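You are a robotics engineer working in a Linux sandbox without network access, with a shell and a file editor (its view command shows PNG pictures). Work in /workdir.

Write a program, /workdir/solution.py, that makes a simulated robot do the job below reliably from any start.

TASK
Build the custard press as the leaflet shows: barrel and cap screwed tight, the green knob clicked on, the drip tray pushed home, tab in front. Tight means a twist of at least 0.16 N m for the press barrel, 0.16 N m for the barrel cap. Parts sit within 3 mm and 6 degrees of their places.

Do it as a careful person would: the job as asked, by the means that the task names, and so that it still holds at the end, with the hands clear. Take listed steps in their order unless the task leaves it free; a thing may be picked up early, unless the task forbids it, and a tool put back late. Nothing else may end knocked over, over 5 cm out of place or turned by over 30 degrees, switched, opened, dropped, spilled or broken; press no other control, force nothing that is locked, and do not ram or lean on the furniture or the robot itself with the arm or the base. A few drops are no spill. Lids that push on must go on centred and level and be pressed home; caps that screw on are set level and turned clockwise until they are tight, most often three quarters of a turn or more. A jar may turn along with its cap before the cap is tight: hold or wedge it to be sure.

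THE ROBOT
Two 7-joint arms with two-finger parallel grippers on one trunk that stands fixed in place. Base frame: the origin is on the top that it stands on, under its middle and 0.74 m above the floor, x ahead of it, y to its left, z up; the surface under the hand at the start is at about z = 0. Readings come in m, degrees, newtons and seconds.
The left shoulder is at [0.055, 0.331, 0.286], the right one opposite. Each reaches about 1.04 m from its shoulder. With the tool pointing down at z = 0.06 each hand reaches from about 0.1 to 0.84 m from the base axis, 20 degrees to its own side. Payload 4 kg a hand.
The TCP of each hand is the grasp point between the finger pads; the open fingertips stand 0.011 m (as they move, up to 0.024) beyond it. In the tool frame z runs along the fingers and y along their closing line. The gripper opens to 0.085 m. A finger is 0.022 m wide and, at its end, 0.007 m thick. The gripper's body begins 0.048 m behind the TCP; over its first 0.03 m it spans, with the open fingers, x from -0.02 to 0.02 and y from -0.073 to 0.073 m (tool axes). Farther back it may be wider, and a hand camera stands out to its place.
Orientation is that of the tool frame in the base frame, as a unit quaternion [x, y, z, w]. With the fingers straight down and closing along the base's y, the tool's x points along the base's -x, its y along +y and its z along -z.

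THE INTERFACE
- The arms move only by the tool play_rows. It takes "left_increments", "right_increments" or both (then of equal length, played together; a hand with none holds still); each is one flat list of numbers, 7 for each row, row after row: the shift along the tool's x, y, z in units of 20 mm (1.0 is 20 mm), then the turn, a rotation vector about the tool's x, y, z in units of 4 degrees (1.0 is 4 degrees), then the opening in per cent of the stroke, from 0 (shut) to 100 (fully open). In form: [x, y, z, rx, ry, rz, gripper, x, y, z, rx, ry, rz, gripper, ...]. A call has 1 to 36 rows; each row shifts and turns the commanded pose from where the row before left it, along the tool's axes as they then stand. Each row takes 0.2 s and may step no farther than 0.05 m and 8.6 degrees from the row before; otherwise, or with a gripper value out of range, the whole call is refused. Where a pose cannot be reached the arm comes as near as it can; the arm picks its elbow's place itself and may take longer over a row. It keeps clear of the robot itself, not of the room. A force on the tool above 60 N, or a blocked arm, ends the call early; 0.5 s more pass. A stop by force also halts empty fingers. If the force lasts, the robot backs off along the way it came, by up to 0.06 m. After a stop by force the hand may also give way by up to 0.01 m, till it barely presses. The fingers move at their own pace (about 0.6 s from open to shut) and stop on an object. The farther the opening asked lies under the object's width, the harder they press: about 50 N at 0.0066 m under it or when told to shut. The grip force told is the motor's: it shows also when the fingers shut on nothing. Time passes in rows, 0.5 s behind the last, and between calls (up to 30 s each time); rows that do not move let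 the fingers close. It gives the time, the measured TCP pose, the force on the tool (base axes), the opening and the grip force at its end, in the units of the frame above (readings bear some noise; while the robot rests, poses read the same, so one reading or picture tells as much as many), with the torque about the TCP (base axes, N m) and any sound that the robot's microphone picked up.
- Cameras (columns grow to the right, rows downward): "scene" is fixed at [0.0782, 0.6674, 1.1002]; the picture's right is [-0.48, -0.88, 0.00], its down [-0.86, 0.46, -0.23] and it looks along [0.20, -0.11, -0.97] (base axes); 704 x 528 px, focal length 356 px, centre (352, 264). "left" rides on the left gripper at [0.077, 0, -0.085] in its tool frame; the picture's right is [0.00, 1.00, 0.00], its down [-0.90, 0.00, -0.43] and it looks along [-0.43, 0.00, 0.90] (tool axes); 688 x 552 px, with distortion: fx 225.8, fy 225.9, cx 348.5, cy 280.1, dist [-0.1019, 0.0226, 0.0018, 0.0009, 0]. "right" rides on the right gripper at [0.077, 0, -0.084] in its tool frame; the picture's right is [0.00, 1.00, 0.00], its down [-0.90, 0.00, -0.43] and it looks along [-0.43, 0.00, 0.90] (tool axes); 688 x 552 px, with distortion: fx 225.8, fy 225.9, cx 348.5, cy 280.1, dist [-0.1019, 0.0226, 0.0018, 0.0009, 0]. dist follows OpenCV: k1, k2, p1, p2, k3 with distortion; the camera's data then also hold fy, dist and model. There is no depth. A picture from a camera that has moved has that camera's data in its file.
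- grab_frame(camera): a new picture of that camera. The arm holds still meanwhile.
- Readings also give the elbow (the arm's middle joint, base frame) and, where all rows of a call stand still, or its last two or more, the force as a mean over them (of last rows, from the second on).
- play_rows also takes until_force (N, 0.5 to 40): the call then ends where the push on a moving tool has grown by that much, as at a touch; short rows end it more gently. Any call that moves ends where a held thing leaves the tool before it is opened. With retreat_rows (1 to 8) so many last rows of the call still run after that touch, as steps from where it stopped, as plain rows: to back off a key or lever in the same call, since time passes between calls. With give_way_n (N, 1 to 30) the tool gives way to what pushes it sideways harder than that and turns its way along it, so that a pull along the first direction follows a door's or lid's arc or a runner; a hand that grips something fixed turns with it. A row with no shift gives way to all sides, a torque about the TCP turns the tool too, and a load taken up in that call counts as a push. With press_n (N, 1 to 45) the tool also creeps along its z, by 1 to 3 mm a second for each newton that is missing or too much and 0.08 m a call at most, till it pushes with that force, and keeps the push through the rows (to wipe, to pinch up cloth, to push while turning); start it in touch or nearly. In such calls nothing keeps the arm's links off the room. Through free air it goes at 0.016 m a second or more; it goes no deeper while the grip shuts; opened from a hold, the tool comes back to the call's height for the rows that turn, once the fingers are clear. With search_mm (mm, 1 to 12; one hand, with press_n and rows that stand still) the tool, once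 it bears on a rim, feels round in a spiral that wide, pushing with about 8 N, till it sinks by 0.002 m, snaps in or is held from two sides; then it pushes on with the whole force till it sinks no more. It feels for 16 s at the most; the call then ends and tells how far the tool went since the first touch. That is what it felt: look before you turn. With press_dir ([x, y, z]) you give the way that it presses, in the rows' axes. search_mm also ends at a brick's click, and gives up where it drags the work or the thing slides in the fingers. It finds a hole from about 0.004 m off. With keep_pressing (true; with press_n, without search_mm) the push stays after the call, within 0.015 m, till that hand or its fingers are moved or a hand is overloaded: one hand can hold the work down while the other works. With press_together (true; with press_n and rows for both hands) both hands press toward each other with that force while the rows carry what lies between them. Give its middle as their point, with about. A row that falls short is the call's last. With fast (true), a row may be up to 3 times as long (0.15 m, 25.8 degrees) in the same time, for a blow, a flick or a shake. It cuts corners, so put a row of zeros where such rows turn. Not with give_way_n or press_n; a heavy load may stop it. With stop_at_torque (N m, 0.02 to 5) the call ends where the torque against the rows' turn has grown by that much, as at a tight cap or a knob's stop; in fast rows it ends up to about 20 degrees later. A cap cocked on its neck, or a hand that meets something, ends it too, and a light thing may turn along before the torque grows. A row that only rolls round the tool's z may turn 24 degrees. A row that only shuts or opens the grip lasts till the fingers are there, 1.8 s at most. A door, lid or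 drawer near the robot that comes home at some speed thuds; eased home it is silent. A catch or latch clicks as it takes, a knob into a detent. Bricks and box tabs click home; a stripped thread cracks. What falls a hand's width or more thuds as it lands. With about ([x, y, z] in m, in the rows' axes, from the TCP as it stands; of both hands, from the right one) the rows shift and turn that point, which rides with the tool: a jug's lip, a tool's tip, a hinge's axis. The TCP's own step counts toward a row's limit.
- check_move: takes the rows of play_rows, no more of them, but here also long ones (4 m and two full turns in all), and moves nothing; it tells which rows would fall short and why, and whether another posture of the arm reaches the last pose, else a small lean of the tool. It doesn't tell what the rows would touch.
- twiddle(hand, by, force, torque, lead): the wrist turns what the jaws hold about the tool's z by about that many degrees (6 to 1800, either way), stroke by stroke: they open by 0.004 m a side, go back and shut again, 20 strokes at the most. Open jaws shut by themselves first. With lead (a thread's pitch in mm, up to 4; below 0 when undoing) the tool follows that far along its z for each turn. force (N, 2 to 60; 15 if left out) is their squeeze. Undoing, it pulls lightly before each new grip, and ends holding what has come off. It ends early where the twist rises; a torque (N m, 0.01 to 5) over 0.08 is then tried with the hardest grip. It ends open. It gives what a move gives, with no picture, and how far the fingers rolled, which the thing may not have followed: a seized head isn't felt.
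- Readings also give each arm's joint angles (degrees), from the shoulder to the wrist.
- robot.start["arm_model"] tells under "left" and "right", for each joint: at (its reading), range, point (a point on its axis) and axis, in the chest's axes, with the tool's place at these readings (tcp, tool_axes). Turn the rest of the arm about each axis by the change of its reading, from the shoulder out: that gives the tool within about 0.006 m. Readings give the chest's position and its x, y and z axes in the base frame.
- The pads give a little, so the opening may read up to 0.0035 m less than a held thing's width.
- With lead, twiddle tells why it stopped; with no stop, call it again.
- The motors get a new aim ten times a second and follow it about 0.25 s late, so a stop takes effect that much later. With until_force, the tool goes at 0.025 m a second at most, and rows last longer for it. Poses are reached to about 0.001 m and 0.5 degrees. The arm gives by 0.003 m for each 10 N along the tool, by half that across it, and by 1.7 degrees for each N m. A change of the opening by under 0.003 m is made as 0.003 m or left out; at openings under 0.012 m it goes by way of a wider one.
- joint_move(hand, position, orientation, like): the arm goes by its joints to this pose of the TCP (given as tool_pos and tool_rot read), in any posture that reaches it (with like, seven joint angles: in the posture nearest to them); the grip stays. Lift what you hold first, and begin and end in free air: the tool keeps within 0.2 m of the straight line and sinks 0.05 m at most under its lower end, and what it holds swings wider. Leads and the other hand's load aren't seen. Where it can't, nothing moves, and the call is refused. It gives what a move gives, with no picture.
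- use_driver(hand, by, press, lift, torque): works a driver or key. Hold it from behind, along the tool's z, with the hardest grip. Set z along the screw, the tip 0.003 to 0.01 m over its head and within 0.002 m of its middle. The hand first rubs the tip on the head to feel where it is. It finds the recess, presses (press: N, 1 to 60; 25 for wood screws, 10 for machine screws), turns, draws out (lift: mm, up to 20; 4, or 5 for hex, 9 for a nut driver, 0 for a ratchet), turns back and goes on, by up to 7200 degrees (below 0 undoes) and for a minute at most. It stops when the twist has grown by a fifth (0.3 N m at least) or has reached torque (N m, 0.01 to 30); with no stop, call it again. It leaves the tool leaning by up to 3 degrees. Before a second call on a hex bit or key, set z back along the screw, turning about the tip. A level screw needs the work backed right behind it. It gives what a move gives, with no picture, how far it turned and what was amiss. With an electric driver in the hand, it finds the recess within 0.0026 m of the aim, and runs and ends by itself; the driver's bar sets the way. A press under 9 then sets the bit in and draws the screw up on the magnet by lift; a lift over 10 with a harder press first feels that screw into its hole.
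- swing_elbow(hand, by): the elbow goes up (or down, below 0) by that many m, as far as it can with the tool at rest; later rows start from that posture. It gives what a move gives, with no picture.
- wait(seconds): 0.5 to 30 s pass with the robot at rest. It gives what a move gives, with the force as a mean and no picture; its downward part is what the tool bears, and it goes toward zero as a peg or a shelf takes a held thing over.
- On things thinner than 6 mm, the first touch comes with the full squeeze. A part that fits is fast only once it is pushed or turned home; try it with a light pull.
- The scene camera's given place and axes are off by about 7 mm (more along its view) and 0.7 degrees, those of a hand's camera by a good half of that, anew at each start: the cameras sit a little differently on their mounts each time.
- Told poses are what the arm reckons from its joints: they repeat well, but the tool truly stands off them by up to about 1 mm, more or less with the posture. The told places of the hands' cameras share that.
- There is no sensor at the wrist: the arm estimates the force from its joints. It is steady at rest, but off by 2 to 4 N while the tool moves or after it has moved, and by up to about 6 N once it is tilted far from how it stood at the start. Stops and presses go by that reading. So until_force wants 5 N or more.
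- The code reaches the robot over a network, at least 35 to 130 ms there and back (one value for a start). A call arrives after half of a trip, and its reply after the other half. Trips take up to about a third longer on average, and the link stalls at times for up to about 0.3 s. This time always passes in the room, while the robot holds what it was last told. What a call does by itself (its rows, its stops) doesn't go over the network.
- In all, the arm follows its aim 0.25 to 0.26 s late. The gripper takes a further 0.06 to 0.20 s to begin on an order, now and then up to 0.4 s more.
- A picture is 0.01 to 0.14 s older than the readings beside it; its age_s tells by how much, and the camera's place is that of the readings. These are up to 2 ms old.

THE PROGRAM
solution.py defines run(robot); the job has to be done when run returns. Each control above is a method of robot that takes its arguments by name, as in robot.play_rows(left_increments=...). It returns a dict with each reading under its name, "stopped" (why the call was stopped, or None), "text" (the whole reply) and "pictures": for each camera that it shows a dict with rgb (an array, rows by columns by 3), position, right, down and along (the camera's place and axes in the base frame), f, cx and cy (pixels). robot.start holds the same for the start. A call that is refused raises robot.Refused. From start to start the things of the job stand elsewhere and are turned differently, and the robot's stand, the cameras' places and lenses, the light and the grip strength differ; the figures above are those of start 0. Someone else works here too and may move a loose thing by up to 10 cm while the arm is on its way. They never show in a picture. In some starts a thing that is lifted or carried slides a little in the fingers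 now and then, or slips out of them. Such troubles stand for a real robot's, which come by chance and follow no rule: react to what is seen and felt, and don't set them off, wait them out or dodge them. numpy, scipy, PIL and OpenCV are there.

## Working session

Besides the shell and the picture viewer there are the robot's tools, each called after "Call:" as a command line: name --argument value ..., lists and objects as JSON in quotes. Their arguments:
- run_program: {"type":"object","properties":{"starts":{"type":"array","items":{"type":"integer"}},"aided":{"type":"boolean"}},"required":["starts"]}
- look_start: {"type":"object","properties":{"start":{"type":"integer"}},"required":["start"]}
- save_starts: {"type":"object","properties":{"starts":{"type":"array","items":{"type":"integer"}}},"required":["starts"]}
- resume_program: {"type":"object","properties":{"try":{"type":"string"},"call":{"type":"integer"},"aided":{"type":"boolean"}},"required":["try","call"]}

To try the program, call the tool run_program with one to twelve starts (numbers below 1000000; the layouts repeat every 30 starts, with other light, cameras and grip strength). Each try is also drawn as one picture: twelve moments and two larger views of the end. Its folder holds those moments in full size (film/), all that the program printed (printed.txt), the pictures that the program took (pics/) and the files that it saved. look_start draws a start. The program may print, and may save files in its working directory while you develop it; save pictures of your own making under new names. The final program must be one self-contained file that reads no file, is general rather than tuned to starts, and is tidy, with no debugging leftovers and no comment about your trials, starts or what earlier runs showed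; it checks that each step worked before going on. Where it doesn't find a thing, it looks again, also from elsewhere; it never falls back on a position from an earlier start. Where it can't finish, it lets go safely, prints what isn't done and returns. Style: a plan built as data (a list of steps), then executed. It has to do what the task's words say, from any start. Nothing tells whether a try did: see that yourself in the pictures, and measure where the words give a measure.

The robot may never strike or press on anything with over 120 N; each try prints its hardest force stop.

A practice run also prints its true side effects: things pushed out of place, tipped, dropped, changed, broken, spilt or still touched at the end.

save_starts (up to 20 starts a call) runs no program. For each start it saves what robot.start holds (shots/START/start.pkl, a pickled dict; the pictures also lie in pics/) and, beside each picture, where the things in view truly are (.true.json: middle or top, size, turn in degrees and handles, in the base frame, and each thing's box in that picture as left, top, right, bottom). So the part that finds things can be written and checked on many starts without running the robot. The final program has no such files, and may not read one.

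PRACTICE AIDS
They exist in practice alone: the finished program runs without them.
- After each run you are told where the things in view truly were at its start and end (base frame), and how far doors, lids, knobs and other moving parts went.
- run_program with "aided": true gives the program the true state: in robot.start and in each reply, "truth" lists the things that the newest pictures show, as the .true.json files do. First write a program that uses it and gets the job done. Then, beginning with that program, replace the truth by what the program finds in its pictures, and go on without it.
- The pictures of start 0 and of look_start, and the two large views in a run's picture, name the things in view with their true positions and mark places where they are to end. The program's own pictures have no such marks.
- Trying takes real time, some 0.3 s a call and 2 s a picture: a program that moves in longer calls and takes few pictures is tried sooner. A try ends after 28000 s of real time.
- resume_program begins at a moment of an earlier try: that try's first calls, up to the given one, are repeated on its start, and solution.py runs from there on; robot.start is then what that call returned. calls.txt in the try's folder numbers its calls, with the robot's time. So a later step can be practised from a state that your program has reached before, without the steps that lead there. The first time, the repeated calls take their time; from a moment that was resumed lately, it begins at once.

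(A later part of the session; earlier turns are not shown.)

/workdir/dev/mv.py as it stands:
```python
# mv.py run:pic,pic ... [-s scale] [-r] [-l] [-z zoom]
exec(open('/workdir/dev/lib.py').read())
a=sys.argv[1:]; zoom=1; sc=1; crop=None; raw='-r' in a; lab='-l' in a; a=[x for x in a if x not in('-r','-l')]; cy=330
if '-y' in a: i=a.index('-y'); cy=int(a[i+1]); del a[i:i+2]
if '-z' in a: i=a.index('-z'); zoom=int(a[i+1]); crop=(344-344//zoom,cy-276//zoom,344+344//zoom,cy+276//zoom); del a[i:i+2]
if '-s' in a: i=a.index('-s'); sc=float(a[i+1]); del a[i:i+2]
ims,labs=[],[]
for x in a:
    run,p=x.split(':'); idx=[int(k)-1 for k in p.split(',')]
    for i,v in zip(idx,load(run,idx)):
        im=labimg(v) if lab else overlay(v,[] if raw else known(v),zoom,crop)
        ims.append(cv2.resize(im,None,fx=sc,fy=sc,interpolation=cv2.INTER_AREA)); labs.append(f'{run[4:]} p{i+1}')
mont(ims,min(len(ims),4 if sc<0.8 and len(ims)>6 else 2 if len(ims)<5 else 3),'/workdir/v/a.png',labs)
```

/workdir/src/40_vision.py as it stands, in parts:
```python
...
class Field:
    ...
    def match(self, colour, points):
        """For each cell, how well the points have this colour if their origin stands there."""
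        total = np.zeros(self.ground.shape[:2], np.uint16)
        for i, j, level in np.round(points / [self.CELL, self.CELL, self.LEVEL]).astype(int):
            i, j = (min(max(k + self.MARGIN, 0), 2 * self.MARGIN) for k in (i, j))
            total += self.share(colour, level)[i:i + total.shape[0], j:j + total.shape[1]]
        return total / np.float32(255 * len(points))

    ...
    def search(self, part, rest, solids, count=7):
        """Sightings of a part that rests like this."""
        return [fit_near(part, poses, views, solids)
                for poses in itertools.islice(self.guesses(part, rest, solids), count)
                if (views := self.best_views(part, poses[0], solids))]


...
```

Call:
run_program --starts '[91,93,94,95,97,98,99,101,104,108,111,119]' --aided true

```text
start 91: the program ran to its end; ended at 1085 s after 573 calls; force stops 0; side effects: none; picture: runs/037_start91/film.png
truly, at the start (base frame, m): press stand middle [0.245, 0.473, 0.037], turned 0.0 degrees; steel nozzle middle [0.152, 0.702, 0.018], turned -46.0 degrees; blue nozzle middle [0.085, 0.565, 0.018], turned -93.0 degrees; seal ring middle [0.235, 0.715, 0.046], turned 90.0 degrees; press piston middle [0.337, 0.208, 0.062], turned 59.0 degrees; portion collar middle [0.378, 0.453, 0.01], turned -115.0 degrees; drip tray middle [0.244, 0.325, 0.018], turned -94.0 degrees; press barrel middle [0.141, 0.214, 0.048], turned 88.0 degrees; barrel cap middle [0.373, 0.629, 0.009], turned -161.0 degrees; palm knob middle [0.338, 0.746, 0.016], turned 88.0 degrees; lifting knob middle [0.32, -0.02, 0.018], turned 90.0 degrees; nozzle holder middle [0.235, 0.715, 0.023], turned -90.0 degrees; long sleeve middle [0.255, -0.04, 0.03], turned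 90.0 degrees; short sleeve middle [0.255, 0.023, 0.015], turned 90.0 degrees; brown egg middle [0.314, -0.116, 0.036], turned 90.0 degrees; fried spring roll middle [0.145, 0.99, 0.012], turned -6.0 degrees
truly, at the end (base frame, m): press stand middle [0.244, 0.472, 0.037], turned -2.0 degrees; blue nozzle middle [0.305, 0.495, 0.059], turned 167.0 degrees; press piston middle [0.218, 0.499, 0.15], turned -173.0 degrees; portion collar middle [0.218, 0.499, 0.18], turned -117.0 degrees; drip tray middle [0.217, 0.492, 0.03], turned -2.0 degrees; press barrel middle [0.218, 0.498, 0.114], turned 97.0 degrees; barrel cap middle [0.218, 0.498, 0.161], turned -163.0 degrees; palm knob middle [0.218, 0.499, 0.214], turned 86.0 degrees; short sleeve middle [0.255, 0.023, 0.015], turned 90.0 degrees; long sleeve middle [0.255, -0.04, 0.03], turned 90.0 degrees; lifting knob middle [0.32, -0.02, 0.018], turned 90.0 degrees; brown egg middle [0.246, -0.116, 0.036], turned 90.0 degrees
truly, parts that move: pink snack box right inner wall turns from 90 (shut) to 0 (open) degrees: 0 at the start, 0 to 0 on the way, 0 at the end; pink snack box right wall top turns from 90 (shut) to 0 (open) degrees: 0 at the start, 0 to 0 on the way, 0 at the end
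The custard press is built.

start 93: the program ran to its end; ended at 1343 s after 706 calls; force stops 0; side effects: none; picture: runs/037_start93/film.png
truly, at the start (base frame, m): press stand middle [0.277, 0.597, 0.037], turned -90.0 degrees; steel nozzle middle [0.419, 0.866, 0.018], turned -2.0 degrees; blue nozzle middle [0.126, 0.56, 0.018], turned 11.0 degrees; seal ring middle [0.126, 0.776, 0.046], turned 97.0 degrees; press piston middle [0.451, 0.439, 0.062], turned 0.0 degrees; portion collar middle [0.394, 0.551, 0.01], turned -138.0 degrees; drip tray middle [0.241, 0.435, 0.018], turned -56.0 degrees; press barrel middle [0.308, 0.32, 0.048], turned 103.0 degrees; barrel cap middle [0.419, 0.691, 0.009], turned 74.0 degrees; palm knob middle [0.41, 0.798, 0.016], turned 99.0 degrees; brown egg middle [0.314, -0.016, 0.036], turned 90.0 degrees; lifting knob middle [0.32, 0.08, 0.018], turned 90.0 degrees; long sleeve middle [0.255, 0.06, 0.03], turned 90.0 degrees; brown egg middle [0.246, -0.016, 0.036], turned 90.0 degrees; brown egg middle [0.314, -0.084, 0.036], turned 90.0 degrees; nozzle holder middle [0.126, 0.776, 0.023], turned -83.0 degrees
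truly, at the end (base frame, m): press stand middle [0.277, 0.597, 0.037], turned -90.0 degrees; blue nozzle middle [0.302, 0.538, 0.059], turned -78.0 degrees; press piston middle [0.302, 0.624, 0.15], turned -30.0 degrees; portion collar middle [0.302, 0.624, 0.18], turned -97.0 degrees; drip tray middle [0.295, 0.625, 0.03], turned -90.0 degrees; press barrel middle [0.302, 0.624, 0.114], turned 15.0 degrees; barrel cap middle [0.302, 0.624, 0.161], turned 46.0 degrees; palm knob middle [0.302, 0.624, 0.214], turned 69.0 degrees; long sleeve middle [0.255, 0.06, 0.03], turned 90.0 degrees; short sleeve middle [0.255, 0.123, 0.015], turned 90.0 degrees; lifting knob middle [0.32, 0.08, 0.018], turned 90.0 degrees; brown egg middle [0.246, -0.016, 0.036], turned 90.0 degrees; brown egg middle [0.314, -0.016, 0.036], turned 90.0 degrees; egg holder middle [0.28, -0.05, 0.011], turned -90.0 degrees; brown egg middle [0.246, -0.084, 0.036], turned 90.0 degrees; brown egg middle [0.314, -0.084, 0.036], turned 90.0 degrees
truly, parts that move: pink snack box right inner wall turns from 90 (shut) to 0 (open) degrees: 0 at the start, 0 to 0 on the way, 0 at the end; pink snack box right wall top turns from 90 (shut) to 0 (open) degrees: 0 at the start, 0 to 0 on the way, 0 at the end
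The custard press is built.

start 94: the program ran to its end; ended at 1192 s after 621 calls; force stops 0; side effects: none; picture: runs/037_start94/film.png
truly, at the start (base frame, m): press stand middle [0.4, 0.493, 0.037], turned 88.0 degrees; steel nozzle middle [0.19, 0.511, 0.018], turned 72.0 degrees; blue nozzle middle [0.109, 0.667, 0.018], turned 178.0 degrees; seal ring middle [0.238, 0.705, 0.046], turned 91.0 degrees; press piston middle [0.409, 0.361, 0.062], turned 175.0 degrees; portion collar middle [0.473, 0.357, 0.01], turned 23.0 degrees; drip tray middle [0.189, 0.382, 0.018], turned 124.0 degrees; press barrel middle [0.318, 0.302, 0.048], turned 124.0 degrees; barrel cap middle [0.351, 0.643, 0.009], turned 128.0 degrees; palm knob middle [0.443, 0.693, 0.016], turned -29.0 degrees; lifting knob middle [0.32, -0.02, 0.018], turned 90.0 degrees; long sleeve middle [0.255, -0.04, 0.03], turned 90.0 degrees; short sleeve middle [0.255, 0.023, 0.015], turned 90.0 degrees; brown egg middle [0.314, -0.116, 0.036], turned 90.0 degrees; brown egg middle [0.246, -0.116, 0.036], turned 90.0 degrees; brown egg middle [0.314, -0.184, 0.036], turned 90.0 degrees
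truly, at the end (base frame, m): press stand middle [0.405, 0.496, 0.037], turned 85.0 degrees; blue nozzle middle [0.385, 0.557, 0.059], turned -178.0 degrees; portion collar middle [0.378, 0.471, 0.18], turned 63.0 degrees; drip tray middle [0.384, 0.47, 0.03], turned 85.0 degrees; press barrel middle [0.378, 0.471, 0.114], turned 97.0 degrees; barrel cap middle [0.378, 0.471, 0.161], turned -10.0 degrees; palm knob middle [0.378, 0.471, 0.214], turned 90.0 degrees; short sleeve middle [0.255, 0.023, 0.015], turned 90.0 degrees; long sleeve middle [0.255, -0.04, 0.03], turned 90.0 degrees; lifting knob middle [0.32, -0.02, 0.018], turned 90.0 degrees; brown egg middle [0.246, -0.116, 0.036], turned 90.0 degrees
truly, parts that move: pink snack box right inner wall turns from 90 (shut) to 0 (open) degrees: 0 at the start, 0 to 0 on the way, 0 at the end; pink snack box right wall top turns from 90 (shut) to 0 (open) degrees: 0 at the start, 0 to 0 on the way, 0 at the end
Trouble: the barrel is no longer where it was.
Trouble: stopped (left hand): the held thing left the tool; the commanded pose is now the measured one.
The custard press is built.

start 95: the program ran to its end; ended at 1344 s after 740 calls; force stops 0; side effects: none; picture: runs/037_start95/film.png
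truly, at the start (base frame, m): press stand middle [0.406, 0.182, 0.037], turned -40.0 degrees; steel nozzle middle [0.281, 0.38, 0.018], turned 15.0 degrees; blue nozzle middle [0.213, 0.288, 0.018], turned -16.0 degrees; seal ring middle [0.4, 0.482, 0.046], turned 73.0 degrees; press piston middle [0.064, 0.21, 0.062], turned -44.0 degrees; portion collar middle [0.276, 0.111, 0.01], turned -143.0 degrees; drip tray middle [0.194, 0.141, 0.018], turned -139.0 degrees; press barrel middle [0.241, 0.059, 0.048], turned 43.0 degrees; barrel cap middle [0.568, 0.248, 0.009], turned 18.0 degrees; palm knob middle [0.512, 0.394, 0.016], turned 165.0 degrees; nozzle holder middle [0.4, 0.482, 0.023], turned -107.0 degrees; custard press leaflet middle [0.634, 0.073, 0.133], turned -131.0 degrees; fried spring roll middle [0.591, 0.668, 0.012], turned -51.0 degrees; small cracker sandwich middle [0.672, 0.587, 0.011], turned -130.0 degrees; custard pot middle [0.739, 0.52, 0.015], turned -135.0 degrees
truly, at the end (base frame, m): press stand middle [0.404, 0.183, 0.037], turned -44.0 degrees; blue nozzle middle [0.464, 0.161, 0.059], turned 171.0 degrees; press piston middle [0.401, 0.219, 0.15], turned 133.0 degrees; portion collar middle [0.147, -0.292, 0.012], turned -112.0 degrees; drip tray middle [0.397, 0.215, 0.03], turned -44.0 degrees; press barrel middle [0.402, 0.22, 0.114], turned 70.0 degrees; barrel cap middle [0.402, 0.22, 0.161], turned -29.0 degrees; palm knob middle [0.512, 0.394, 0.016], turned 165.0 degrees; brown egg middle [-0.072, -0.233, 0.036], turned 45.0 degrees; brown egg middle [-0.12, -0.281, 0.036], turned 45.0 degrees; brown egg middle [-0.12, -0.185, 0.036], turned 45.0 degrees; brown egg middle [-0.168, -0.233, 0.036], turned 45.0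 degrees; egg holder middle [-0.12, -0.233, 0.011], turned -135.0 degrees; long sleeve middle [-0.06, -0.138, 0.03], turned 45.0 degrees; lifting knob middle [0.0, -0.17, 0.018], turned 45.0 degrees; short sleeve middle [-0.016, -0.093, 0.015], turned 45.0 degrees
truly, parts that move: pink snack box right inner wall turns from 90 (shut) to 0 (open) degrees: 0 at the start, 0 to 0 on the way, 0 at the end; pink snack box right wall top turns from 90 (shut) to 0 (open) degrees: 0 at the start, 0 to 0 on the way, 0 at the end; pink snack box right front ear turns from 90 (shut) to 0 (open) degrees: -0 at the start, -0 to -0 on the way, -0 at the end; pink snack box right outer wall turns from 90 (shut) to 0 (open) degrees: -0 at the start, -0 to -0 on the way, -0 at the end
Trouble: stopped (left hand): the held thing left the tool; the commanded pose is now the measured one.
Trouble: the collar is no longer where it was.
Trouble: the collar is no longer where it was.
Trouble: the collar is nowhere in sight.
Trouble: there is no way to take the collar.
Trouble: there is no way to take the collar.
Not done: collar on the rod; knob clicked on.

start 97: the program ran to its end; ended at 1191 s after 661 calls; force stops 0; side effects: none; picture: runs/037_start97/film.png
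truly, at the start (base frame, m): press stand middle [0.343, 0.32, 0.037], turned -90.0 degrees; blue nozzle middle [0.342, 0.551, 0.018], turned -103.0 degrees; seal ring middle [0.169, 0.495, 0.046], turned 89.0 degrees; press piston middle [0.242, 0.043, 0.062], turned -93.0 degrees; portion collar middle [0.159, 0.334, 0.01], turned -126.0 degrees; drip tray middle [0.185, 0.24, 0.018], turned -91.0 degrees; press barrel middle [0.297, 0.17, 0.048], turned 122.0 degrees; barrel cap middle [0.259, 0.483, 0.009], turned 103.0 degrees; palm knob middle [0.258, 0.642, 0.016], turned -26.0 degrees; lifting knob middle [0.27, -0.17, 0.018], turned 90.0 degrees; short sleeve middle [0.205, -0.127, 0.015], turned 90.0 degrees; custard press leaflet middle [0.559, 0.351, 0.133], turned -88.0 degrees; long sleeve middle [0.205, -0.19, 0.03], turned 90.0 degrees; custard pot middle [0.305, 0.84, 0.015], turned -90.0 degrees; nozzle holder middle [0.169, 0.495, 0.023], turned -91.0 degrees; brown egg middle [0.264, -0.266, 0.036], turned 90.0 degrees
truly, at the end (base frame, m): press stand middle [0.343, 0.321, 0.037], turned -90.0 degrees; blue nozzle middle [0.369, 0.263, 0.059], turned -91.0 degrees; press piston middle [0.368, 0.349, 0.15], turned -172.0 degrees; portion collar middle [0.368, 0.35, 0.18], turned -76.0 degrees; drip tray middle [0.361, 0.349, 0.03], turned -90.0 degrees; press barrel middle [0.368, 0.349, 0.114], turned 175.0 degrees; barrel cap middle [0.368, 0.349, 0.161], turned -10.0 degrees; palm knob middle [0.368, 0.349, 0.214], turned -66.0 degrees; nozzle holder middle [0.17, 0.495, 0.023], turned -91.0 degrees; brown egg middle [0.196, -0.266, 0.036], turned 90.0 degrees
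truly, parts that move: pink snack box right inner wall turns from 90 (shut) to 0 (open) degrees: 0 at the start, 0 to 0 on the way, 0 at the end; pink snack box right wall top turns from 90 (shut) to 0 (open) degrees: 0 at the start, 0 to 0 on the way, 0 at the end; pink snack box right front ear turns from 90 (shut) to 0 (open) degrees: -0 at the start, -0 to -0 on the way, -0 at the end; pink snack box right outer wall turns from 90 (shut) to 0 (open) degrees: -0 at the start, -0 to -0 on the way, -0 at the end; pink snack box right lid wing turns from 90 (shut) to 0 (open) degrees: 0 at the start, 0 to 0 on the way, 0 at the end; pink snack box right back ear turns from 90 (shut) to 0 (open) degrees: 0 at the start, 0 to 0 on the way, 0 at the end
The custard press is built.

start 98: the program ran to its end; ended at 1306 s after 670 calls; force stops 0; side effects: none; picture: runs/037_start98/film.png
truly, at the start (base frame, m): press stand middle [0.286, 0.505, 0.037], turned -94.0 degrees; steel nozzle middle [0.421, 0.709, 0.018], turned 23.0 degrees; blue nozzle middle [0.423, 0.495, 0.018], turned 23.0 degrees; seal ring middle [0.11, 0.687, 0.046], turned 65.0 degrees; press piston middle [0.328, 0.349, 0.062], turned 156.0 degrees; portion collar middle [0.208, 0.174, 0.01], turned -123.0 degrees; drip tray middle [0.234, 0.338, 0.018], turned -87.0 degrees; press barrel middle [0.323, 0.205, 0.048], turned 90.0 degrees; barrel cap middle [0.267, 0.652, 0.009], turned 74.0 degrees; palm knob middle [0.348, 0.703, 0.016], turned 71.0 degrees; nozzle holder middle [0.11, 0.687, 0.023], turned -115.0 degrees; lifting knob middle [0.32, -0.02, 0.018], turned 90.0 degrees; small cracker sandwich middle [0.26, 0.99, 0.011], turned -85.0 degrees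; fried spring roll middle [0.145, 0.99, 0.012], turned -6.0 degrees; long sleeve middle [0.255, -0.04, 0.03], turned 90.0 degrees; short sleeve middle [0.255, 0.023, 0.015], turned 90.0 degrees
truly, at the end (base frame, m): press stand middle [0.284, 0.506, 0.037], turned -98.0 degrees; blue nozzle middle [0.301, 0.444, 0.059], turned -177.0 degrees; press piston middle [0.312, 0.53, 0.15], turned 108.0 degrees; portion collar middle [0.312, 0.529, 0.18], turned -1.0 degrees; drip tray middle [0.305, 0.53, 0.03], turned -97.0 degrees; press barrel middle [0.312, 0.529, 0.114], turned 162.0 degrees; barrel cap middle [0.312, 0.529, 0.161], turned -28.0 degrees; palm knob middle [0.312, 0.53, 0.214], turned 24.0 degrees; short sleeve middle [0.255, 0.023, 0.015], turned 90.0 degrees; long sleeve middle [0.255, -0.04, 0.03], turned 90.0 degrees; lifting knob middle [0.32, -0.02, 0.018], turned 90.0 degrees; brown egg middle [0.246, -0.116, 0.036], turned 90.0 degrees
truly, parts that move: pink snack box right inner wall turns from 90 (shut) to 0 (open) degrees: 0 at the start, 0 to 0 on the way, 0 at the end; pink snack box right wall top turns from 90 (shut) to 0 (open) degrees: 0 at the start, 0 to 0 on the way, 0 at the end
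Trouble: the drip tray is no longer where it was.
The custard press is built.

start 99: the program ran to its end; ended at 1221 s after 672 calls; force stops 0; side effects: none; picture: runs/037_start99/film.png
truly, at the start (base frame, m): press stand middle [0.448, 0.136, 0.037], turned 29.0 degrees; steel nozzle middle [0.297, 0.505, 0.018], turned 12.0 degrees; blue nozzle middle [0.211, 0.34, 0.018], turned 158.0 degrees; seal ring middle [0.39, 0.439, 0.046], turned 23.0 degrees; press piston middle [0.332, 0.259, 0.062], turned -4.0 degrees; portion collar middle [0.249, 0.065, 0.01], turned 35.0 degrees; drip tray middle [0.164, 0.178, 0.018], turned -139.0 degrees; press barrel middle [0.172, -0.039, 0.048], turned 51.0 degrees; barrel cap middle [0.539, 0.274, 0.009], turned 27.0 degrees; palm knob middle [0.477, 0.365, 0.016], turned 74.0 degrees; nozzle holder middle [0.39, 0.439, 0.023], turned -157.0 degrees; custard press leaflet middle [0.628, 0.018, 0.133], turned -135.0 degrees; fried spring roll middle [0.591, 0.668, 0.012], turned -51.0 degrees; small cracker sandwich middle [0.672, 0.587, 0.011], turned -130.0 degrees
truly, at the end (base frame, m): press stand middle [0.447, 0.134, 0.037], turned 22.0 degrees; blue nozzle middle [0.492, 0.18, 0.059], turned -179.0 degrees; press piston middle [0.413, 0.147, 0.15], turned 18.0 degrees; portion collar middle [0.413, 0.147, 0.18], turned 77.0 degrees; drip tray middle [0.415, 0.141, 0.03], turned 22.0 degrees; press barrel middle [0.413, 0.147, 0.114], turned 73.0 degrees; barrel cap middle [0.413, 0.147, 0.161], turned -144.0 degrees; palm knob middle [0.413, 0.147, 0.214], turned 96.0 degrees; brown egg middle [-0.072, -0.233, 0.036], turned 45.0 degrees; brown egg middle [-0.12, -0.281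, 0.036], turned 45.0 degrees; brown egg middle [-0.12, -0.185, 0.036], turned 45.0 degrees; brown egg middle [-0.168, -0.233, 0.036], turned 45.0 degrees; egg holder middle [-0.12, -0.233, 0.011], turned -135.0 degrees; long sleeve middle [-0.06, -0.138, 0.03], turned 45.0 degrees; lifting knob middle [0.0, -0.17, 0.018], turned 45.0 degrees; short sleeve middle [-0.016, -0.093, 0.015], turned 45.0 degrees
truly, parts that move: pink snack box right inner wall turns from 90 (shut) to 0 (open) degrees: 0 at the start, 0 to 0 on the way, 0 at the end
The custard press is built.

start 101: the program ran to its end; ended at 715 s after 455 calls; force stops 0; side effects: none; picture: runs/037_start101/film.png
truly, at the start (base frame, m): press stand middle [0.405, 0.139, 0.037], turned 8.0 degrees; steel nozzle middle [0.462, 0.56, 0.018], turned 98.0 degrees; blue nozzle middle [0.361, 0.595, 0.018], turned 57.0 degrees; seal ring middle [0.2, 0.405, 0.046], turned 102.0 degrees; press piston middle [0.321, -0.047, 0.062], turned 56.0 degrees; portion collar middle [0.332, 0.288, 0.01], turned 33.0 degrees; drip tray middle [0.134, 0.152, 0.018], turned -122.0 degrees; press barrel middle [0.193, 0.03, 0.048], turned 82.0 degrees; barrel cap middle [0.442, 0.401, 0.009], turned 121.0 degrees; palm knob middle [0.365, 0.503, 0.016], turned -90.0 degrees; custard press leaflet middle [0.625, 0.295, 0.133], turned -90.0 degrees; custard pot middle [0.355, 0.79, 0.015], turned -90.0 degrees; short sleeve middle [0.255, -0.177, 0.015], turned 90.0 degrees; lifting knob middle [0.32, -0.22, 0.018], turned 90.0 degrees; long sleeve middle [0.255, -0.24, 0.03], turned 90.0 degrees; small cracker sandwich middle [0.26, 0.79, 0.011], turned -85.0 degrees
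truly, at the end (base frame, m): press stand middle [0.405, 0.139, 0.037], turned 8.0 degrees; steel nozzle middle [0.375, 0.16, 0.067], turned 108.0 degrees; blue nozzle middle [0.46, 0.172, 0.059], turned -3.0 degrees; seal ring middle [0.376, 0.16, 0.085], turned 111.0 degrees; press piston middle [0.321, -0.047, 0.062], turned 56.0 degrees; portion collar middle [0.332, 0.288, 0.01], turned 33.0 degrees; drip tray middle [0.377, 0.154, 0.03], turned 8.0 degrees; press barrel middle [0.094, 0.044, 0.048], turned 86.0 degrees; barrel cap middle [0.442, 0.401, 0.009], turned 121.0 degrees; palm knob middle [0.365, 0.503, 0.016], turned -90.0 degrees; nozzle holder middle [0.2, 0.405, 0.023], turned -78.0 degrees
truly, parts that move: pink snack box right inner wall turns from 90 (shut) to 0 (open) degrees: 0 at the start, 0 to 0 on the way, 0 at the end; pink snack box right wall top turns from 90 (shut) to 0 (open) degrees: 0 at the start, 0 to 0 on the way, 0 at the end; pink snack box right lid wing turns from 90 (shut) to 0 (open) degrees: 0 at the start, 0 to 0 on the way, 0 at the end; pink snack box right back ear turns from 90 (shut) to 0 (open) degrees: 0 at the start, 0 to 0 on the way, 0 at the end
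Trouble: stopped (left hand): the held thing left the tool; the commanded pose is now the measured one.
Trouble: the barrel is not between the fingers.
Trouble: the barrel is not between the fingers.
Trouble: the barrel is not between the fingers.
Trouble: the barrel is not between the fingers.
Trouble: the barrel is not between the fingers.
Trouble: the barrel is not between the fingers.
Not done: barrel screwed tight; piston in the barrel; cap screwed tight; collar on the rod; knob clicked on.

start 104: the program ran to its end; ended at 1381 s after 746 calls; force stops 0; side effects: none; picture: runs/037_start104/film.png
truly, at the start (base frame, m): press stand middle [0.235, 0.463, 0.037], turned 175.0 degrees; steel nozzle middle [0.12, 0.789, 0.016], turned -79.0 degrees; blue nozzle middle [0.358, 0.633, 0.018], turned 94.0 degrees; seal ring middle [0.172, 0.667, 0.046], turned 101.0 degrees; press piston middle [0.162, 0.315, 0.062], turned 84.0 degrees; portion collar middle [0.356, 0.348, 0.01], turned -84.0 degrees; drip tray middle [0.257, 0.314, 0.018], turned -111.0 degrees; press barrel middle [0.103, 0.209, 0.028], turned 95.0 degrees; barrel cap middle [0.271, 0.632, 0.009], turned 89.0 degrees; palm knob middle [0.325, 0.743, 0.016], turned 86.0 degrees; lifting knob middle [0.27, -0.07, 0.018], turned 90.0 degrees; short sleeve middle [0.205, -0.027, 0.015], turned 90.0 degrees; long sleeve middle [0.205, -0.09, 0.03], turned 90.0 degrees; custard press leaflet middle [0.55, 0.362, 0.133], turned -94.0 degrees; nozzle holder middle [0.172, 0.667, 0.023], turned -79.0 degrees; brown egg middle [0.264, -0.166, 0.036], turned 90.0 degrees
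truly, at the end (base frame, m): press stand middle [0.235, 0.463, 0.037], turned 175.0 degrees; blue nozzle middle [0.174, 0.443, 0.059], turned 140.0 degrees; press piston middle [0.26, 0.436, 0.15], turned 19.0 degrees; portion collar middle [0.26, 0.437, 0.18], turned 91.0 degrees; drip tray middle [0.261, 0.443, 0.03], turned 175.0 degrees; press barrel middle [0.26, 0.436, 0.114], turned 89.0 degrees; barrel cap middle [0.26, 0.436, 0.161], turned -129.0 degrees; palm knob middle [0.26, 0.436, 0.214], turned 31.0 degrees; short sleeve middle [0.205, -0.027, 0.015], turned 90.0 degrees; lifting knob middle [0.27, -0.07, 0.018], turned 90.0 degrees; long sleeve middle [0.205, -0.09, 0.03], turned 90.0 degrees; brown egg middle [0.196, -0.234, 0.036], turned 90.0 degrees; brown egg middle [0.196, -0.166, 0.036], turned 90.0 degrees
truly, parts that move: pink snack box right inner wall turns from 90 (shut) to 0 (open) degrees: 0 at the start, 0 to 0 on the way, 0 at the end; pink snack box right wall top turns from 90 (shut) to 0 (open) degrees: 0 at the start, 0 to 0 on the way, 0 at the end; pink snack box right back ear turns from 90 (shut) to 0 (open) degrees: 0 at the start, 0 to 0 on the way, 0 at the end
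The custard press is built.

start 108: the program ran to its end; ended at 1279 s after 665 calls; force stops 0; side effects: none; picture: runs/037_start108/film.png
truly, at the start (base frame, m): press stand middle [0.365, 0.191, 0.037], turned -149.0 degrees; steel nozzle middle [0.429, 0.542, 0.016], turned -56.0 degrees; blue nozzle middle [0.628, 0.297, 0.018], turned 172.0 degrees; seal ring middle [0.365, 0.471, 0.046], turned 13.0 degrees; press piston middle [0.099, -0.033, 0.062], turned -29.0 degrees; portion collar middle [0.137, 0.168, 0.01], turned 47.0 degrees; drip tray middle [0.221, 0.29, 0.018], turned -152.0 degrees; press barrel middle [0.088, 0.073, 0.048], turned 76.0 degrees; barrel cap middle [0.498, 0.31, 0.009], turned 59.0 degrees; palm knob middle [0.563, 0.256, 0.016], turned 115.0 degrees; nozzle holder middle [0.365, 0.471, 0.023], turned -167.0 degrees; custard press leaflet middle [0.665, 0.079, 0.133], turned -137.0 degrees; fried spring roll middle [0.591, 0.668, 0.012], turned -51.0 degrees; small cracker sandwich middle [0.672, 0.587, 0.011], turned -130.0 degrees; custard pot middle [0.739, 0.52, 0.015], turned -135.0 degrees
truly, at the end (base frame, m): press stand middle [0.365, 0.191, 0.037], turned -149.0 degrees; blue nozzle middle [0.328, 0.14, 0.059], turned 71.0 degrees; press piston middle [0.401, 0.183, 0.15], turned -138.0 degrees; portion collar middle [0.401, 0.183, 0.18], turned -23.0 degrees; drip tray middle [0.398, 0.189, 0.03], turned -150.0 degrees; press barrel middle [0.401, 0.184, 0.114], turned -72.0 degrees; barrel cap middle [0.401, 0.184, 0.161], turned 95.0 degrees; palm knob middle [0.401, 0.183, 0.214], turned 3.0 degrees; brown egg middle [-0.072, -0.233, 0.036], turned 45.0 degrees; brown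 egg middle [-0.12, -0.281, 0.036], turned 45.0 degrees; brown egg middle [-0.12, -0.185, 0.036], turned 45.0 degrees; brown egg middle [-0.168, -0.233, 0.036], turned 45.0 degrees; egg holder middle [-0.12, -0.233, 0.011], turned -135.0 degrees; long sleeve middle [-0.06, -0.138, 0.03], turned 45.0 degrees; lifting knob middle [0.0, -0.17, 0.018], turned 45.0 degrees; short sleeve middle [-0.016, -0.093, 0.015], turned 45.0 degrees
truly, parts that move: pink snack box right inner wall turns from 90 (shut) to 0 (open) degrees: 0 at the start, 0 to 0 on the way, 0 at the end; pink snack box right wall top turns from 90 (shut) to 0 (open) degrees: 0 at the start, 0 to 0 on the way, 0 at the end
Trouble: the knob is no longer where it was.
The custard press is built.

start 111: the program ran to its end; ended at 1066 s after 595 calls; force stops 0; side effects: none; picture: runs/037_start111/film.png
truly, at the start (base frame, m): press stand middle [0.407, 0.208, 0.037], turned 8.0 degrees; steel nozzle middle [0.063, 0.451, 0.018], turned -36.0 degrees; blue nozzle middle [0.155, 0.309, 0.018], turned -45.0 degrees; seal ring middle [0.242, 0.507, 0.046], turned 88.0 degrees; press piston middle [0.15, 0.14, 0.062], turned -177.0 degrees; portion collar middle [0.159, 0.238, 0.01], turned -164.0 degrees; drip tray middle [0.247, 0.144, 0.018], turned -89.0 degrees; press barrel middle [0.257, 0.029, 0.048], turned 99.0 degrees; barrel cap middle [0.328, 0.411, 0.009], turned -82.0 degrees; palm knob middle [0.435, 0.419, 0.016], turned 102.0 degrees; nozzle holder middle [0.242, 0.507, 0.023], turned -92.0 degrees; short sleeve middle [0.255, -0.177, 0.015], turned 90.0 degrees; lifting knob middle [0.32, -0.22, 0.018], turned 90.0 degrees; long sleeve middle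 [0.255, -0.24, 0.03], turned 90.0 degrees; custard press leaflet middle [0.625, 0.288, 0.133], turned -89.0 degrees; custard pot middle [0.355, 0.79, 0.015], turned -90.0 degrees
truly, at the end (base frame, m): press stand middle [0.407, 0.208, 0.037], turned 8.0 degrees; blue nozzle middle [0.461, 0.242, 0.059], turned -26.0 degrees; press piston middle [0.378, 0.229, 0.15], turned -170.0 degrees; portion collar middle [0.377, 0.229, 0.18], turned -156.0 degrees; drip tray middle [0.379, 0.223, 0.03], turned 8.0 degrees; press barrel middle [0.377, 0.229, 0.114], turned 108.0 degrees; barrel cap middle [0.377, 0.229, 0.161], turned -75.0 degrees; palm knob middle [0.378, 0.229, 0.214], turned 110.0 degrees; nozzle holder middle [0.242, 0.508, 0.023], turned -92.0 degrees; fried spring roll middle [0.145, 0.79, 0.012], turned -6.0 degrees
truly, parts that move: pink snack box right inner wall turns from 90 (shut) to 0 (open) degrees: 0 at the start, 0 to 0 on the way, 0 at the end; pink snack box right wall top turns from 90 (shut) to 0 (open) degrees: 0 at the start, 0 to 0 on the way, 0 at the end; pink snack box right outer wall turns from 90 (shut) to 0 (open) degrees: -0 at the start, -0 to -0 on the way, -0 at the end; pink snack box right back ear turns from 90 (shut) to 0 (open) degrees: 0 at the start, 0 to 0 on the way, 0 at the end
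The custard press is built.

start 119: the program ran to its end; ended at 1062 s after 558 calls; force stops 0; side effects: none; picture: runs/037_start119/film.png
truly, at the start (base frame, m): press stand middle [0.275, 0.288, 0.037], turned 50.0 degrees; steel nozzle middle [0.631, 0.326, 0.018], turned -34.0 degrees; blue nozzle middle [0.459, 0.159, 0.018], turned -169.0 degrees; seal ring middle [0.49, 0.441, 0.046], turned 46.0 degrees; press piston middle [0.28, -0.066, 0.062], turned -166.0 degrees; portion collar middle [0.351, 0.18, 0.01], turned -72.0 degrees; drip tray middle [0.205, 0.125, 0.018], turned -141.0 degrees; press barrel middle [0.086, 0.065, 0.048], turned 58.0 degrees; barrel cap middle [0.502, 0.312, 0.009], turned 59.0 degrees; palm knob middle [0.568, 0.259, 0.016], turned -63.0 degrees; custard press leaflet middle [0.626, 0.081, 0.133], turned -139.0 degrees; nozzle holder middle [0.49, 0.441, 0.023], turned -134.0 degrees; fried spring roll middle [0.591, 0.668, 0.012], turned -51.0 degrees; small cracker sandwich middle [0.672, 0.587, 0.011], turned -130.0 degrees
truly, at the end (base frame, m): press stand middle [0.275, 0.287, 0.037], turned 50.0 degrees; blue nozzle middle [0.293, 0.348, 0.059], turned 162.0 degrees; press piston middle [0.238, 0.283, 0.15], turned 95.0 degrees; portion collar middle [0.239, 0.283, 0.18], turned 98.0 degrees; drip tray middle [0.243, 0.279, 0.03], turned 50.0 degrees; press barrel middle [0.238, 0.283, 0.114], turned 150.0 degrees; barrel cap middle [0.238, 0.283, 0.161], turned 140.0 degrees; palm knob middle [0.238, 0.283, 0.214], turned -93.0 degrees; brown egg middle [-0.072, -0.233, 0.036], turned 45.0 degrees; brown egg middle [-0.12, -0.281, 0.036], turned 45.0 degrees; brown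 egg middle [-0.12, -0.185, 0.036], turned 45.0 degrees; brown egg middle [-0.168, -0.233, 0.036], turned 45.0 degrees; egg holder middle [-0.12, -0.233, 0.011], turned -135.0 degrees; long sleeve middle [-0.06, -0.138, 0.03], turned 45.0 degrees; lifting knob middle [0.0, -0.17, 0.018], turned 45.0 degrees; short sleeve middle [-0.016, -0.093, 0.015], turned 45.0 degrees
truly, parts that move: pink snack box right inner wall turns from 90 (shut) to 0 (open) degrees: 0 at the start, 0 to 0 on the way, 0 at the end; pink snack box right wall top turns from 90 (shut) to 0 (open) degrees: 0 at the start, 0 to 0 on the way, 0 at the end
The custard press is built.
```

```bash
cd /workdir; awk '/assemble barrel$/{c++} c>=1' runs/037_start101/log.txt | cut -c1-200 | head -50; grep -h MESS runs/037*/log.txt | cut -c1-150
```

```text
[346 p70 555s c74]  assemble barrel
[346 p70 555s c74]   find barrel
[354 p72 563s c75]    sightings barrel -> 0.52 [94.5 44.   0. ] tilt 0.0 yaw 0 | 0.18 [93.3 46.1 95. ] tilt 180.0 yaw -180 next [0.13, 0.05, 0.02]
[354 p72 563s c76]    locate barrel -> True [94.5 44.   0. ] tilt 0.0 yaw 0
[354 p72 563s c76]   pick barrel
[358 p73 569s c76]    confirm barrel -> True q 0.40 moved [-1.1 -0.2]
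[361 p74 573s c76]    confirm barrel -> False q 0.24 moved [0. 0.]
[361 p74 573s c76]    !! grasp the barrel is not between the fingers
[361 p74 573s c76]    !! pick the barrel is not between the fingers
[361 p74 573s c76]   !! assemble the barrel is not between the fingers
[361 p74 573s c76]  recover 
[363 p74 577s c76]  assemble barrel
[363 p74 577s c76]   find barrel
[371 p76 586s c79]    sightings barrel -> 0.57 [93.9 44.2  0. ] tilt 0.0 yaw -0 | 0.17 [95.9 50.2 95. ] tilt 180.0 yaw 180 next [0.1, 0.07, 0.06]
[371 p76 586s c79]    locate barrel -> True [93.9 44.2  0. ] tilt 0.0 yaw -0
[371 p76 586s c79]   pick barrel
[375 p77 594s c79]    confirm barrel -> True q 0.40 moved [-0.6 -0.5]
[378 p78 598s c80]    confirm barrel -> False q 0.26 moved [0. 0.]
[378 p78 598s c80]    !! grasp the barrel is not between the fingers
[378 p78 598s c80]    !! pick the barrel is not between the fingers
[378 p78 598s c80]   !! assemble the barrel is not between the fingers
[378 p78 598s c80]  recover 
[380 p78 602s c80]  assemble barrel
[380 p78 602s c80]   find barrel
[388 p80 610s c82]    sightings barrel -> 0.57 [93.8 44.1  0. ] tilt 0.0 yaw 0 | 0.18 [95.1 50.  95. ] tilt 180.0 yaw 180 next [0.13, 0.1, 0.08]
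[388 p80 610s c83]    locate barrel -> True [93.8 44.1  0. ] tilt 0.0 yaw 0
[388 p80 610s c83]   pick barrel
[392 p81 619s c83]    confirm barrel -> True q 0.39 moved [0.1 0.5]
[395 p82 623s c83]    confirm barrel -> False q 0.27 moved [0. 0.]
[395 p82 623s c83]    !! grasp the barrel is not between the fingers
[395 p82 623s c83]    !! pick the barrel is not between the fingers
[395 p82 623s c83]   !! assemble the barrel is not between the fingers
[395 p82 623s c83]  recover 
[397 p82 627s c83]  assemble barrel
[397 p82 627s c83]   find barrel
[405 p84 635s c86]    sightings barrel -> 0.58 [94.  44.2  0. ] tilt 0.0 yaw 0 | 0.18 [95.1 50.4 95. ] tilt 180.0 yaw 180 next [0.1, 0.07, 0.06]
[405 p84 635s c87]    locate barrel -> True [94.  44.2  0. ] tilt 0.0 yaw 0
[405 p84 635s c87]   pick barrel
[409 p85 644s c87]    confirm barrel -> True q 0.39 moved [-0.3 -0.3]
[412 p86 648s c87]    confirm barrel -> False q 0.26 moved [0. 0.]
[412 p86 648s c87]    !! grasp the barrel is not between the fingers
[412 p86 648s c87]    !! pick the barrel is not between the fingers
[412 p86 648s c87]   !! assemble the barrel is not between the fingers
[412 p86 648s c87]  recover 
[414 p86 652s c87]  assemble barrel
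[414 p86 652s c87]   find barrel
[422 p88 661s c89]    sightings barrel -> 0.56 [93.9 44.1  0. ] tilt 0.0 yaw 0 | 0.17 [94.7 50.2 95. ] tilt 180.0 yaw 180 next [0.11, 0.08, 0.04]
[422 p88 661s c90]    locate barrel -> True [93.9 44.1  0. ] tilt 0.0 yaw 0
[422 p88 661s c90]   pick barrel
[426 p89 669s c90]    confirm barrel -> True q 0.41 moved [-0.3 -0.3]
[109 p23 211s c51]  MESS room True
[85 p18 154s c52]  MESS barrel cap 86 (4.1, '[ 18.8 698.7  33.2] tilt 86.0 yaw 101')
[117 p25 208s c56]  MESSED barrel cap [ 19.4 641.6  29.3] tilt 90.0 yaw -1
[117 p25 208s c58]  MESS barrel cap 150 (3.0, '[ 29.9 694.8  34.1] tilt 150.0 yaw -60')
[149 p32 267s c62]  MESSED barrel cap [ 28.9 698.1  17.8] tilt 180.0 yaw 180
[76 p16 145s c45]  MESS barrel cap 86 (3.7, '[493.  375.3  33.2] tilt 86.0 yaw -23')
[109 p23 196s c49]  MESSED barrel cap [490.5 374.7  29.3] tilt 90.0 yaw -120
[109 p23 196s c51]  MESS barrel cap 150 (2.5, '[490.8 363.7  34.1] tilt 150.0 yaw 120')
[142 p30 251s c56]  MESSED barrel cap [485.2 371.8  17.8] tilt 180.0 yaw -180
[119 p25 211s c53]  MESS room True
[77 p16 137s c45]  MESS barrel cap 86 (3.9, '[385.  507.4  33.2] tilt 86.0 yaw 23')
[84 p17 158s c46]  MESS trouble the hand met something on its way to the barrel cap
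[73 p16 135s c42]  MESS barrel cap 86 (4.0, '[393.9 598.5  33.2] tilt 86.0 yaw 19')
[78 p17 146s c42]  MESS trouble the barrel cap is no longer where it was
[74 p16 146s c48]  MESS barrel cap 86 (3.5, '[275.3 809.   33.2] tilt 86.0 yaw 41')
[107 p23 199s c51]  MESSED barrel cap [279.4 808.5  29.3] tilt 90.0 yaw -61
[107 p23 199s c53]  MESS barrel cap 150 (2.5, '[277.5 805.1  34.1] tilt 150.0 yaw -60')
[140 p30 252s c58]  MESSED barrel cap [278.6 800.3  17.8] tilt 180.0 yaw -180
[85 p19 160s c46]  MESS trouble stopped in row 7 (left hand): the held thing left the tool; the commanded pose is now the measured one
[106 p23 185s c44]  MESS room True
[76 p16 138s c44]  MESS barrel cap 86 (4.0, '[ 26.7 609.   33.2] tilt 86.0 yaw 97')
[110 p23 190s c48]  MESSED barrel cap [ 46.2 616.7  29.3] tilt 90.0 yaw 179
[110 p23 190s c49]  MESS barrel cap 150 (2.9, '[ 31.1 609.   34.1] tilt 150.0 yaw -157')
[142 p30 241s c53]  MESSED barrel cap [ 35.1 610.7   0. ] tilt 0.0 yaw 0
[74 p16 144s c48]  MESS barrel cap 86 (3.9, '[458.6 268.4  33.2] tilt 86.0 yaw -23')
[108 p23 200s c51]  MESSED barrel cap [450.  271.7  29.3] tilt 90.0 yaw -122
[108 p23 200s c53]  MESS barrel cap 150 (3.0, '[451.9 264.6  34.1] tilt 150.0 yaw 120')
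[140 p30 261s c57]  MESSED barrel cap [454.7 255.2  17.8] tilt 180.0 yaw -180
[76 p16 142s c46]  MESS barrel cap 86 (3.5, '[582.6 277.   33.2] tilt 86.0 yaw 19')
[109 p23 194s c51]  MESSED barrel cap [585.7 281.6  29.3] tilt 90.0 yaw 121
[109 p23 194s c52]  MESS barrel cap 150 (2.5, '[580.3 280.8  34.1] tilt 150.0 yaw 120')
[142 p30 245s c56]  MESSED barrel cap [579.7 286.2  17.8] tilt 180.0 yaw -180
```

```bash
cd /workdir && awk '/assemble collar$/{c++} c>=1' runs/037_start95/log.txt | cut -c1-220 | head -90
```

```text
[483 p101 915s c85]  assemble collar
[483 p101 915s c85]   find collar
[492 p103 926s c86]    sightings collar -> 0.75 [ 267. -114.    0.] tilt 0.0 yaw 0 | 0.27 [ 275.6 -113.4   11.8] tilt 90.0 yaw 180 next []
[492 p103 926s c86]    locate collar -> True [ 267. -114.    0.] tilt 0.0 yaw 0
[492 p103 926s c87]   pick collar
[504 p106 940s c87]    grasp collar -> cost 1.5 lean 0/0 w 23.6 held [ 0.1 -0.2 31. ]
[506 p107 942s c87]    inspect  -> q 0.68 0.68 took [-0. -0.  0.] p-0.0 at [ 134.5 -334.8   29.4] tilt 0.0 ERR [-0.  -0.5  0.6] tilt 0
[506 p107 942s c87]   insert collar
[509 p107 948s c87]      . joint_move {} ['heard: thud', 'stopped (left hand): the held thing left the tool; the commanded pose is now the measured one'] F [-1.4 -0.8 -0.1]
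[509 p107 948s c87]    !! insert stopped (left hand): the held thing left the tool; the commanded pose is now the measured one
[509 p107 948s c87]   !! assemble stopped (left hand): the held thing left the tool; the commanded pose is now the measured one
[509 p107 948s c87]  recover 
[513 p107 956s c87]  assemble collar
[513 p107 956s c87]   find collar
[522 p109 966s c88]    sightings collar ->  next []
[522 p109 966s c88]    locate collar -> False 
[522 p109 966s c88]    refresh 
[522 p109 966s c88]     survey 
[567 p119 1021s c92]    sightings collar -> 0.63 [ 155.8 -296.    11.8] tilt 90.0 yaw 156 | 0.28 [ 148.3 -292.8    0. ] tilt 0.0 yaw -0 next [0.25, 0.25, 0.2]
[577 p121 1036s c93]    sightings collar -> 0.21 [582.1 699.4  11.8] tilt 90.0 yaw -145 | 0.21 [565.8 687.9  11.8] tilt 90.0 yaw 35 next [0.21, 0.2, 0.19]
[577 p121 1036s c94]    locate collar -> False 
[586 p123 1046s c95]    sightings collar -> 0.34 [614.3 665.2  11.8] tilt 90.0 yaw -142 | 0.34 [593.2 659.6  11.8] tilt 90.0 yaw 37 next [0.34, 0.34, 0.29]
[586 p123 1046s c96]    locate collar -> True [614.3 665.2  11.8] tilt 90.0 yaw -142
[586 p123 1046s c99]   pick collar
[591 p124 1060s c99]    confirm collar -> False q 0.27 moved [0. 0.]
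[591 p124 1060s c99]    !! grasp the collar is no longer where it was
[591 p124 1060s c99]    !! pick the collar is no longer where it was
[591 p124 1060s c99]   !! assemble the collar is no longer where it was
[591 p124 1060s c99]  recover 
[593 p124 1063s c99]  assemble collar
[593 p124 1063s c99]   find collar
[602 p126 1082s c100]    sightings collar -> 0.38 [568.7 668.   11.8] tilt 90.0 yaw 39 | 0.35 [562.7 675.5  11.8] tilt 90.0 yaw 38 next [0.24, 0.24, 0.23]
[602 p126 1082s c101]    locate collar -> True [568.7 668.   11.8] tilt 90.0 yaw 39
[602 p126 1082s c113]   pick collar
[606 p127 1103s c113]    confirm collar -> False q 0.22 moved [0. 0.]
[606 p127 1103s c113]    !! grasp the collar is no longer where it was
[606 p127 1103s c113]    !! pick the collar is no longer where it was
[606 p127 1103s c113]   !! assemble the collar is no longer where it was
[606 p127 1103s c113]  recover 
[608 p127 1107s c113]  assemble collar
[608 p127 1107s c113]   find collar
[617 p129 1116s c115]    sightings collar -> 0.23 [613.  646.7   0. ] tilt 0.0 yaw -0 | 0.23 [613.  646.7   0. ] tilt 0.0 yaw -0 next [0.21, 0.2, 0.19]
[617 p129 1116s c115]    locate collar -> False 
[617 p129 1116s c115]    refresh 
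[617 p129 1116s c115]     survey 
[661 p139 1169s c116]     confirm collar -> False q 0.26 moved [0. 0.]
[661 p139 1169s c118]     sightings collar -> 0.64 [ 136.9 -288.7   11.8] tilt 90.0 yaw -23 | 0.29 [ 147.  -294.4    0. ] tilt 0.0 yaw 0 next [0.24, 0.24, 0.22]
[661 p139 1169s c120]    sightings collar -> 0.64 [ 136.9 -288.7   11.8] tilt 90.0 yaw -23 | 0.29 [ 147.  -294.4    0. ] tilt 0.0 yaw 0 next [0.24, 0.24, 0.22]
[670 p141 1183s c121]    sightings collar -> 0.27 [612.1 646.3  11.8] tilt 90.0 yaw -143 | 0.27 [612.1 646.3  11.8] tilt 90.0 yaw -142 next [0.23, 0.2, 0.19]
[670 p141 1183s c122]    locate collar -> False 
[679 p143 1194s c123]    sightings collar -> 0.21 [578.1 692.6  11.8] tilt 90.0 yaw -145 | 0.21 [561.8 681.   11.8] tilt 90.0 yaw 36 next [0.2, 0.19, 0.17]
[679 p143 1194s c123]    locate collar -> False 
[689 p145 1206s c124]    sightings collar -> 0.23 [567.9 689.3   0. ] tilt 0.0 yaw -0 | 0.23 [604.6 640.3  11.8] tilt 90.0 yaw 38 next [0.23, 0.23, 0.23]
[689 p145 1206s c124]    locate collar -> False 
[699 p147 1217s c126]    sightings collar -> 0.29 [604.7 651.2  11.8] tilt 90.0 yaw -52 | 0.28 [608.7 654.3  11.8] tilt 90.0 yaw -52 next [0.22, 0.2, 0.19]
[699 p147 1217s c126]    locate collar -> False 
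[709 p149 1231s c129]    sightings collar -> 0.22 [575.4 695.2  11.8] tilt 90.0 yaw -143 | 0.21 [612.6 646.2   0. ] tilt 0.0 yaw -0 next [0.21, 0.2, 0.19]
[709 p149 1231s c130]    locate collar -> False 
[709 p149 1231s c130]    !! find the collar is nowhere in sight
[709 p149 1231s c130]   !! assemble the collar is nowhere in sight
[709 p149 1231s c130]  recover 
[711 p149 1237s c130]  assemble collar
[711 p149 1237s c130]   find collar
[721 p151 1255s c131]    sightings collar -> 0.60 [ 137.3 -287.7   11.8] tilt 90.0 yaw -23 | 0.22 [ 148.5 -290.     0. ] tilt 0.0 yaw -0 next []
[721 p151 1255s c131]    locate collar -> True [ 137.3 -287.7   11.8] tilt 90.0 yaw -23
[721 p151 1255s c166]   !! assemble there is no way to take the collar
[721 p151 1255s c166]  recover 
[723 p151 1288s c166]  assemble collar
[723 p151 1288s c166]   find collar
[732 p153 1299s c168]    sightings collar -> 0.66 [ 137.4 -288.    11.8] tilt 90.0 yaw -22 | 0.26 [ 148.1 -292.2    0. ] tilt 0.0 yaw 0 next []
[732 p153 1299s c168]    locate collar -> True [ 137.4 -288.    11.8] tilt 90.0 yaw -22
[732 p153 1299s c200]   !! assemble there is no way to take the collar
[732 p153 1299s c200]  recover 
```

```bash
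cd /workdir && cat > dev/d1.py <<'E'
import re,glob,numpy as np
for d in sorted(glob.glob('/workdir/runs/03[2-9]_*')+glob.glob('/workdir/runs/04*')):
    try: L=open(d+'/log.txt').read().split('\n'); J={int(l.split()[0]):l for l in open(d+'/joints.txt')}
    except: continue
    part=None
    for i,l in enumerate(L):
        m=re.search(r'\] +pick (.*)',l)
        if m: part=m.group(1); n0=None
        m=re.match(r'\[(\d+) p\d+ (\d+)s.*grasp .* -> cost',l)
        if m: n0=int(m.group(1)); t0=int(m.group(2))
        m=re.match(r'\[(\d+) p\d+ (\d+)s.*\] +\. (\w+).*left the tool',l)
        if m:
            n=int(m.group(1)); P=lambda k: np.array(re.findall(r'\[([^\]]*)\]',J[k])[1].split(),float)
            nx=next((x for x in L[i:] if f'locate {part} -> True' in x and i), '')
            q=re.search(r'True \[([^\]]*)\] tilt (\S+)',nx)
            r=np.array(q.group(1).split(),float) if q else None
            print(d[-11:],part,m.group(3),'t+%d'%(int(m.group(2))-t0),'from pick %.0f'%np.linalg.norm((P(n)-P(n0))[:2]),'z %.0f'%P(n)[2],'rolled',None if r is None else '%.0f tilt %s'%(np.linalg.norm((r-P(n))[:2]),q.group(2)))
E
python dev/d1.py; python dev/mv.py 037_start101:73,74 037_start95:150,151
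```

```text
Traceback (most recent call last):
  File "/workdir/dev/d1.py", line 17, in <module>
    print(d[-11:],part,m.group(3),'t+%d'%(int(m.group(2))-t0),'from pick %.0f'%np.linalg.norm((P(n)-P(n0))[:2]),'z %.0f'%P(n)[2],'rolled',None if r is None else '%.0f tilt %s'%(np.linalg.norm((r-P(n))[:2]),q.group(2)))
                                                                                                    ~^^^^
  File "/workdir/dev/d1.py", line 13, in <lambda>
    n=int(m.group(1)); P=lambda k: np.array(re.findall(r'\[([^\]]*)\]',J[k])[1].split(),float)
                                                                       ~^^^
KeyError: 275
```

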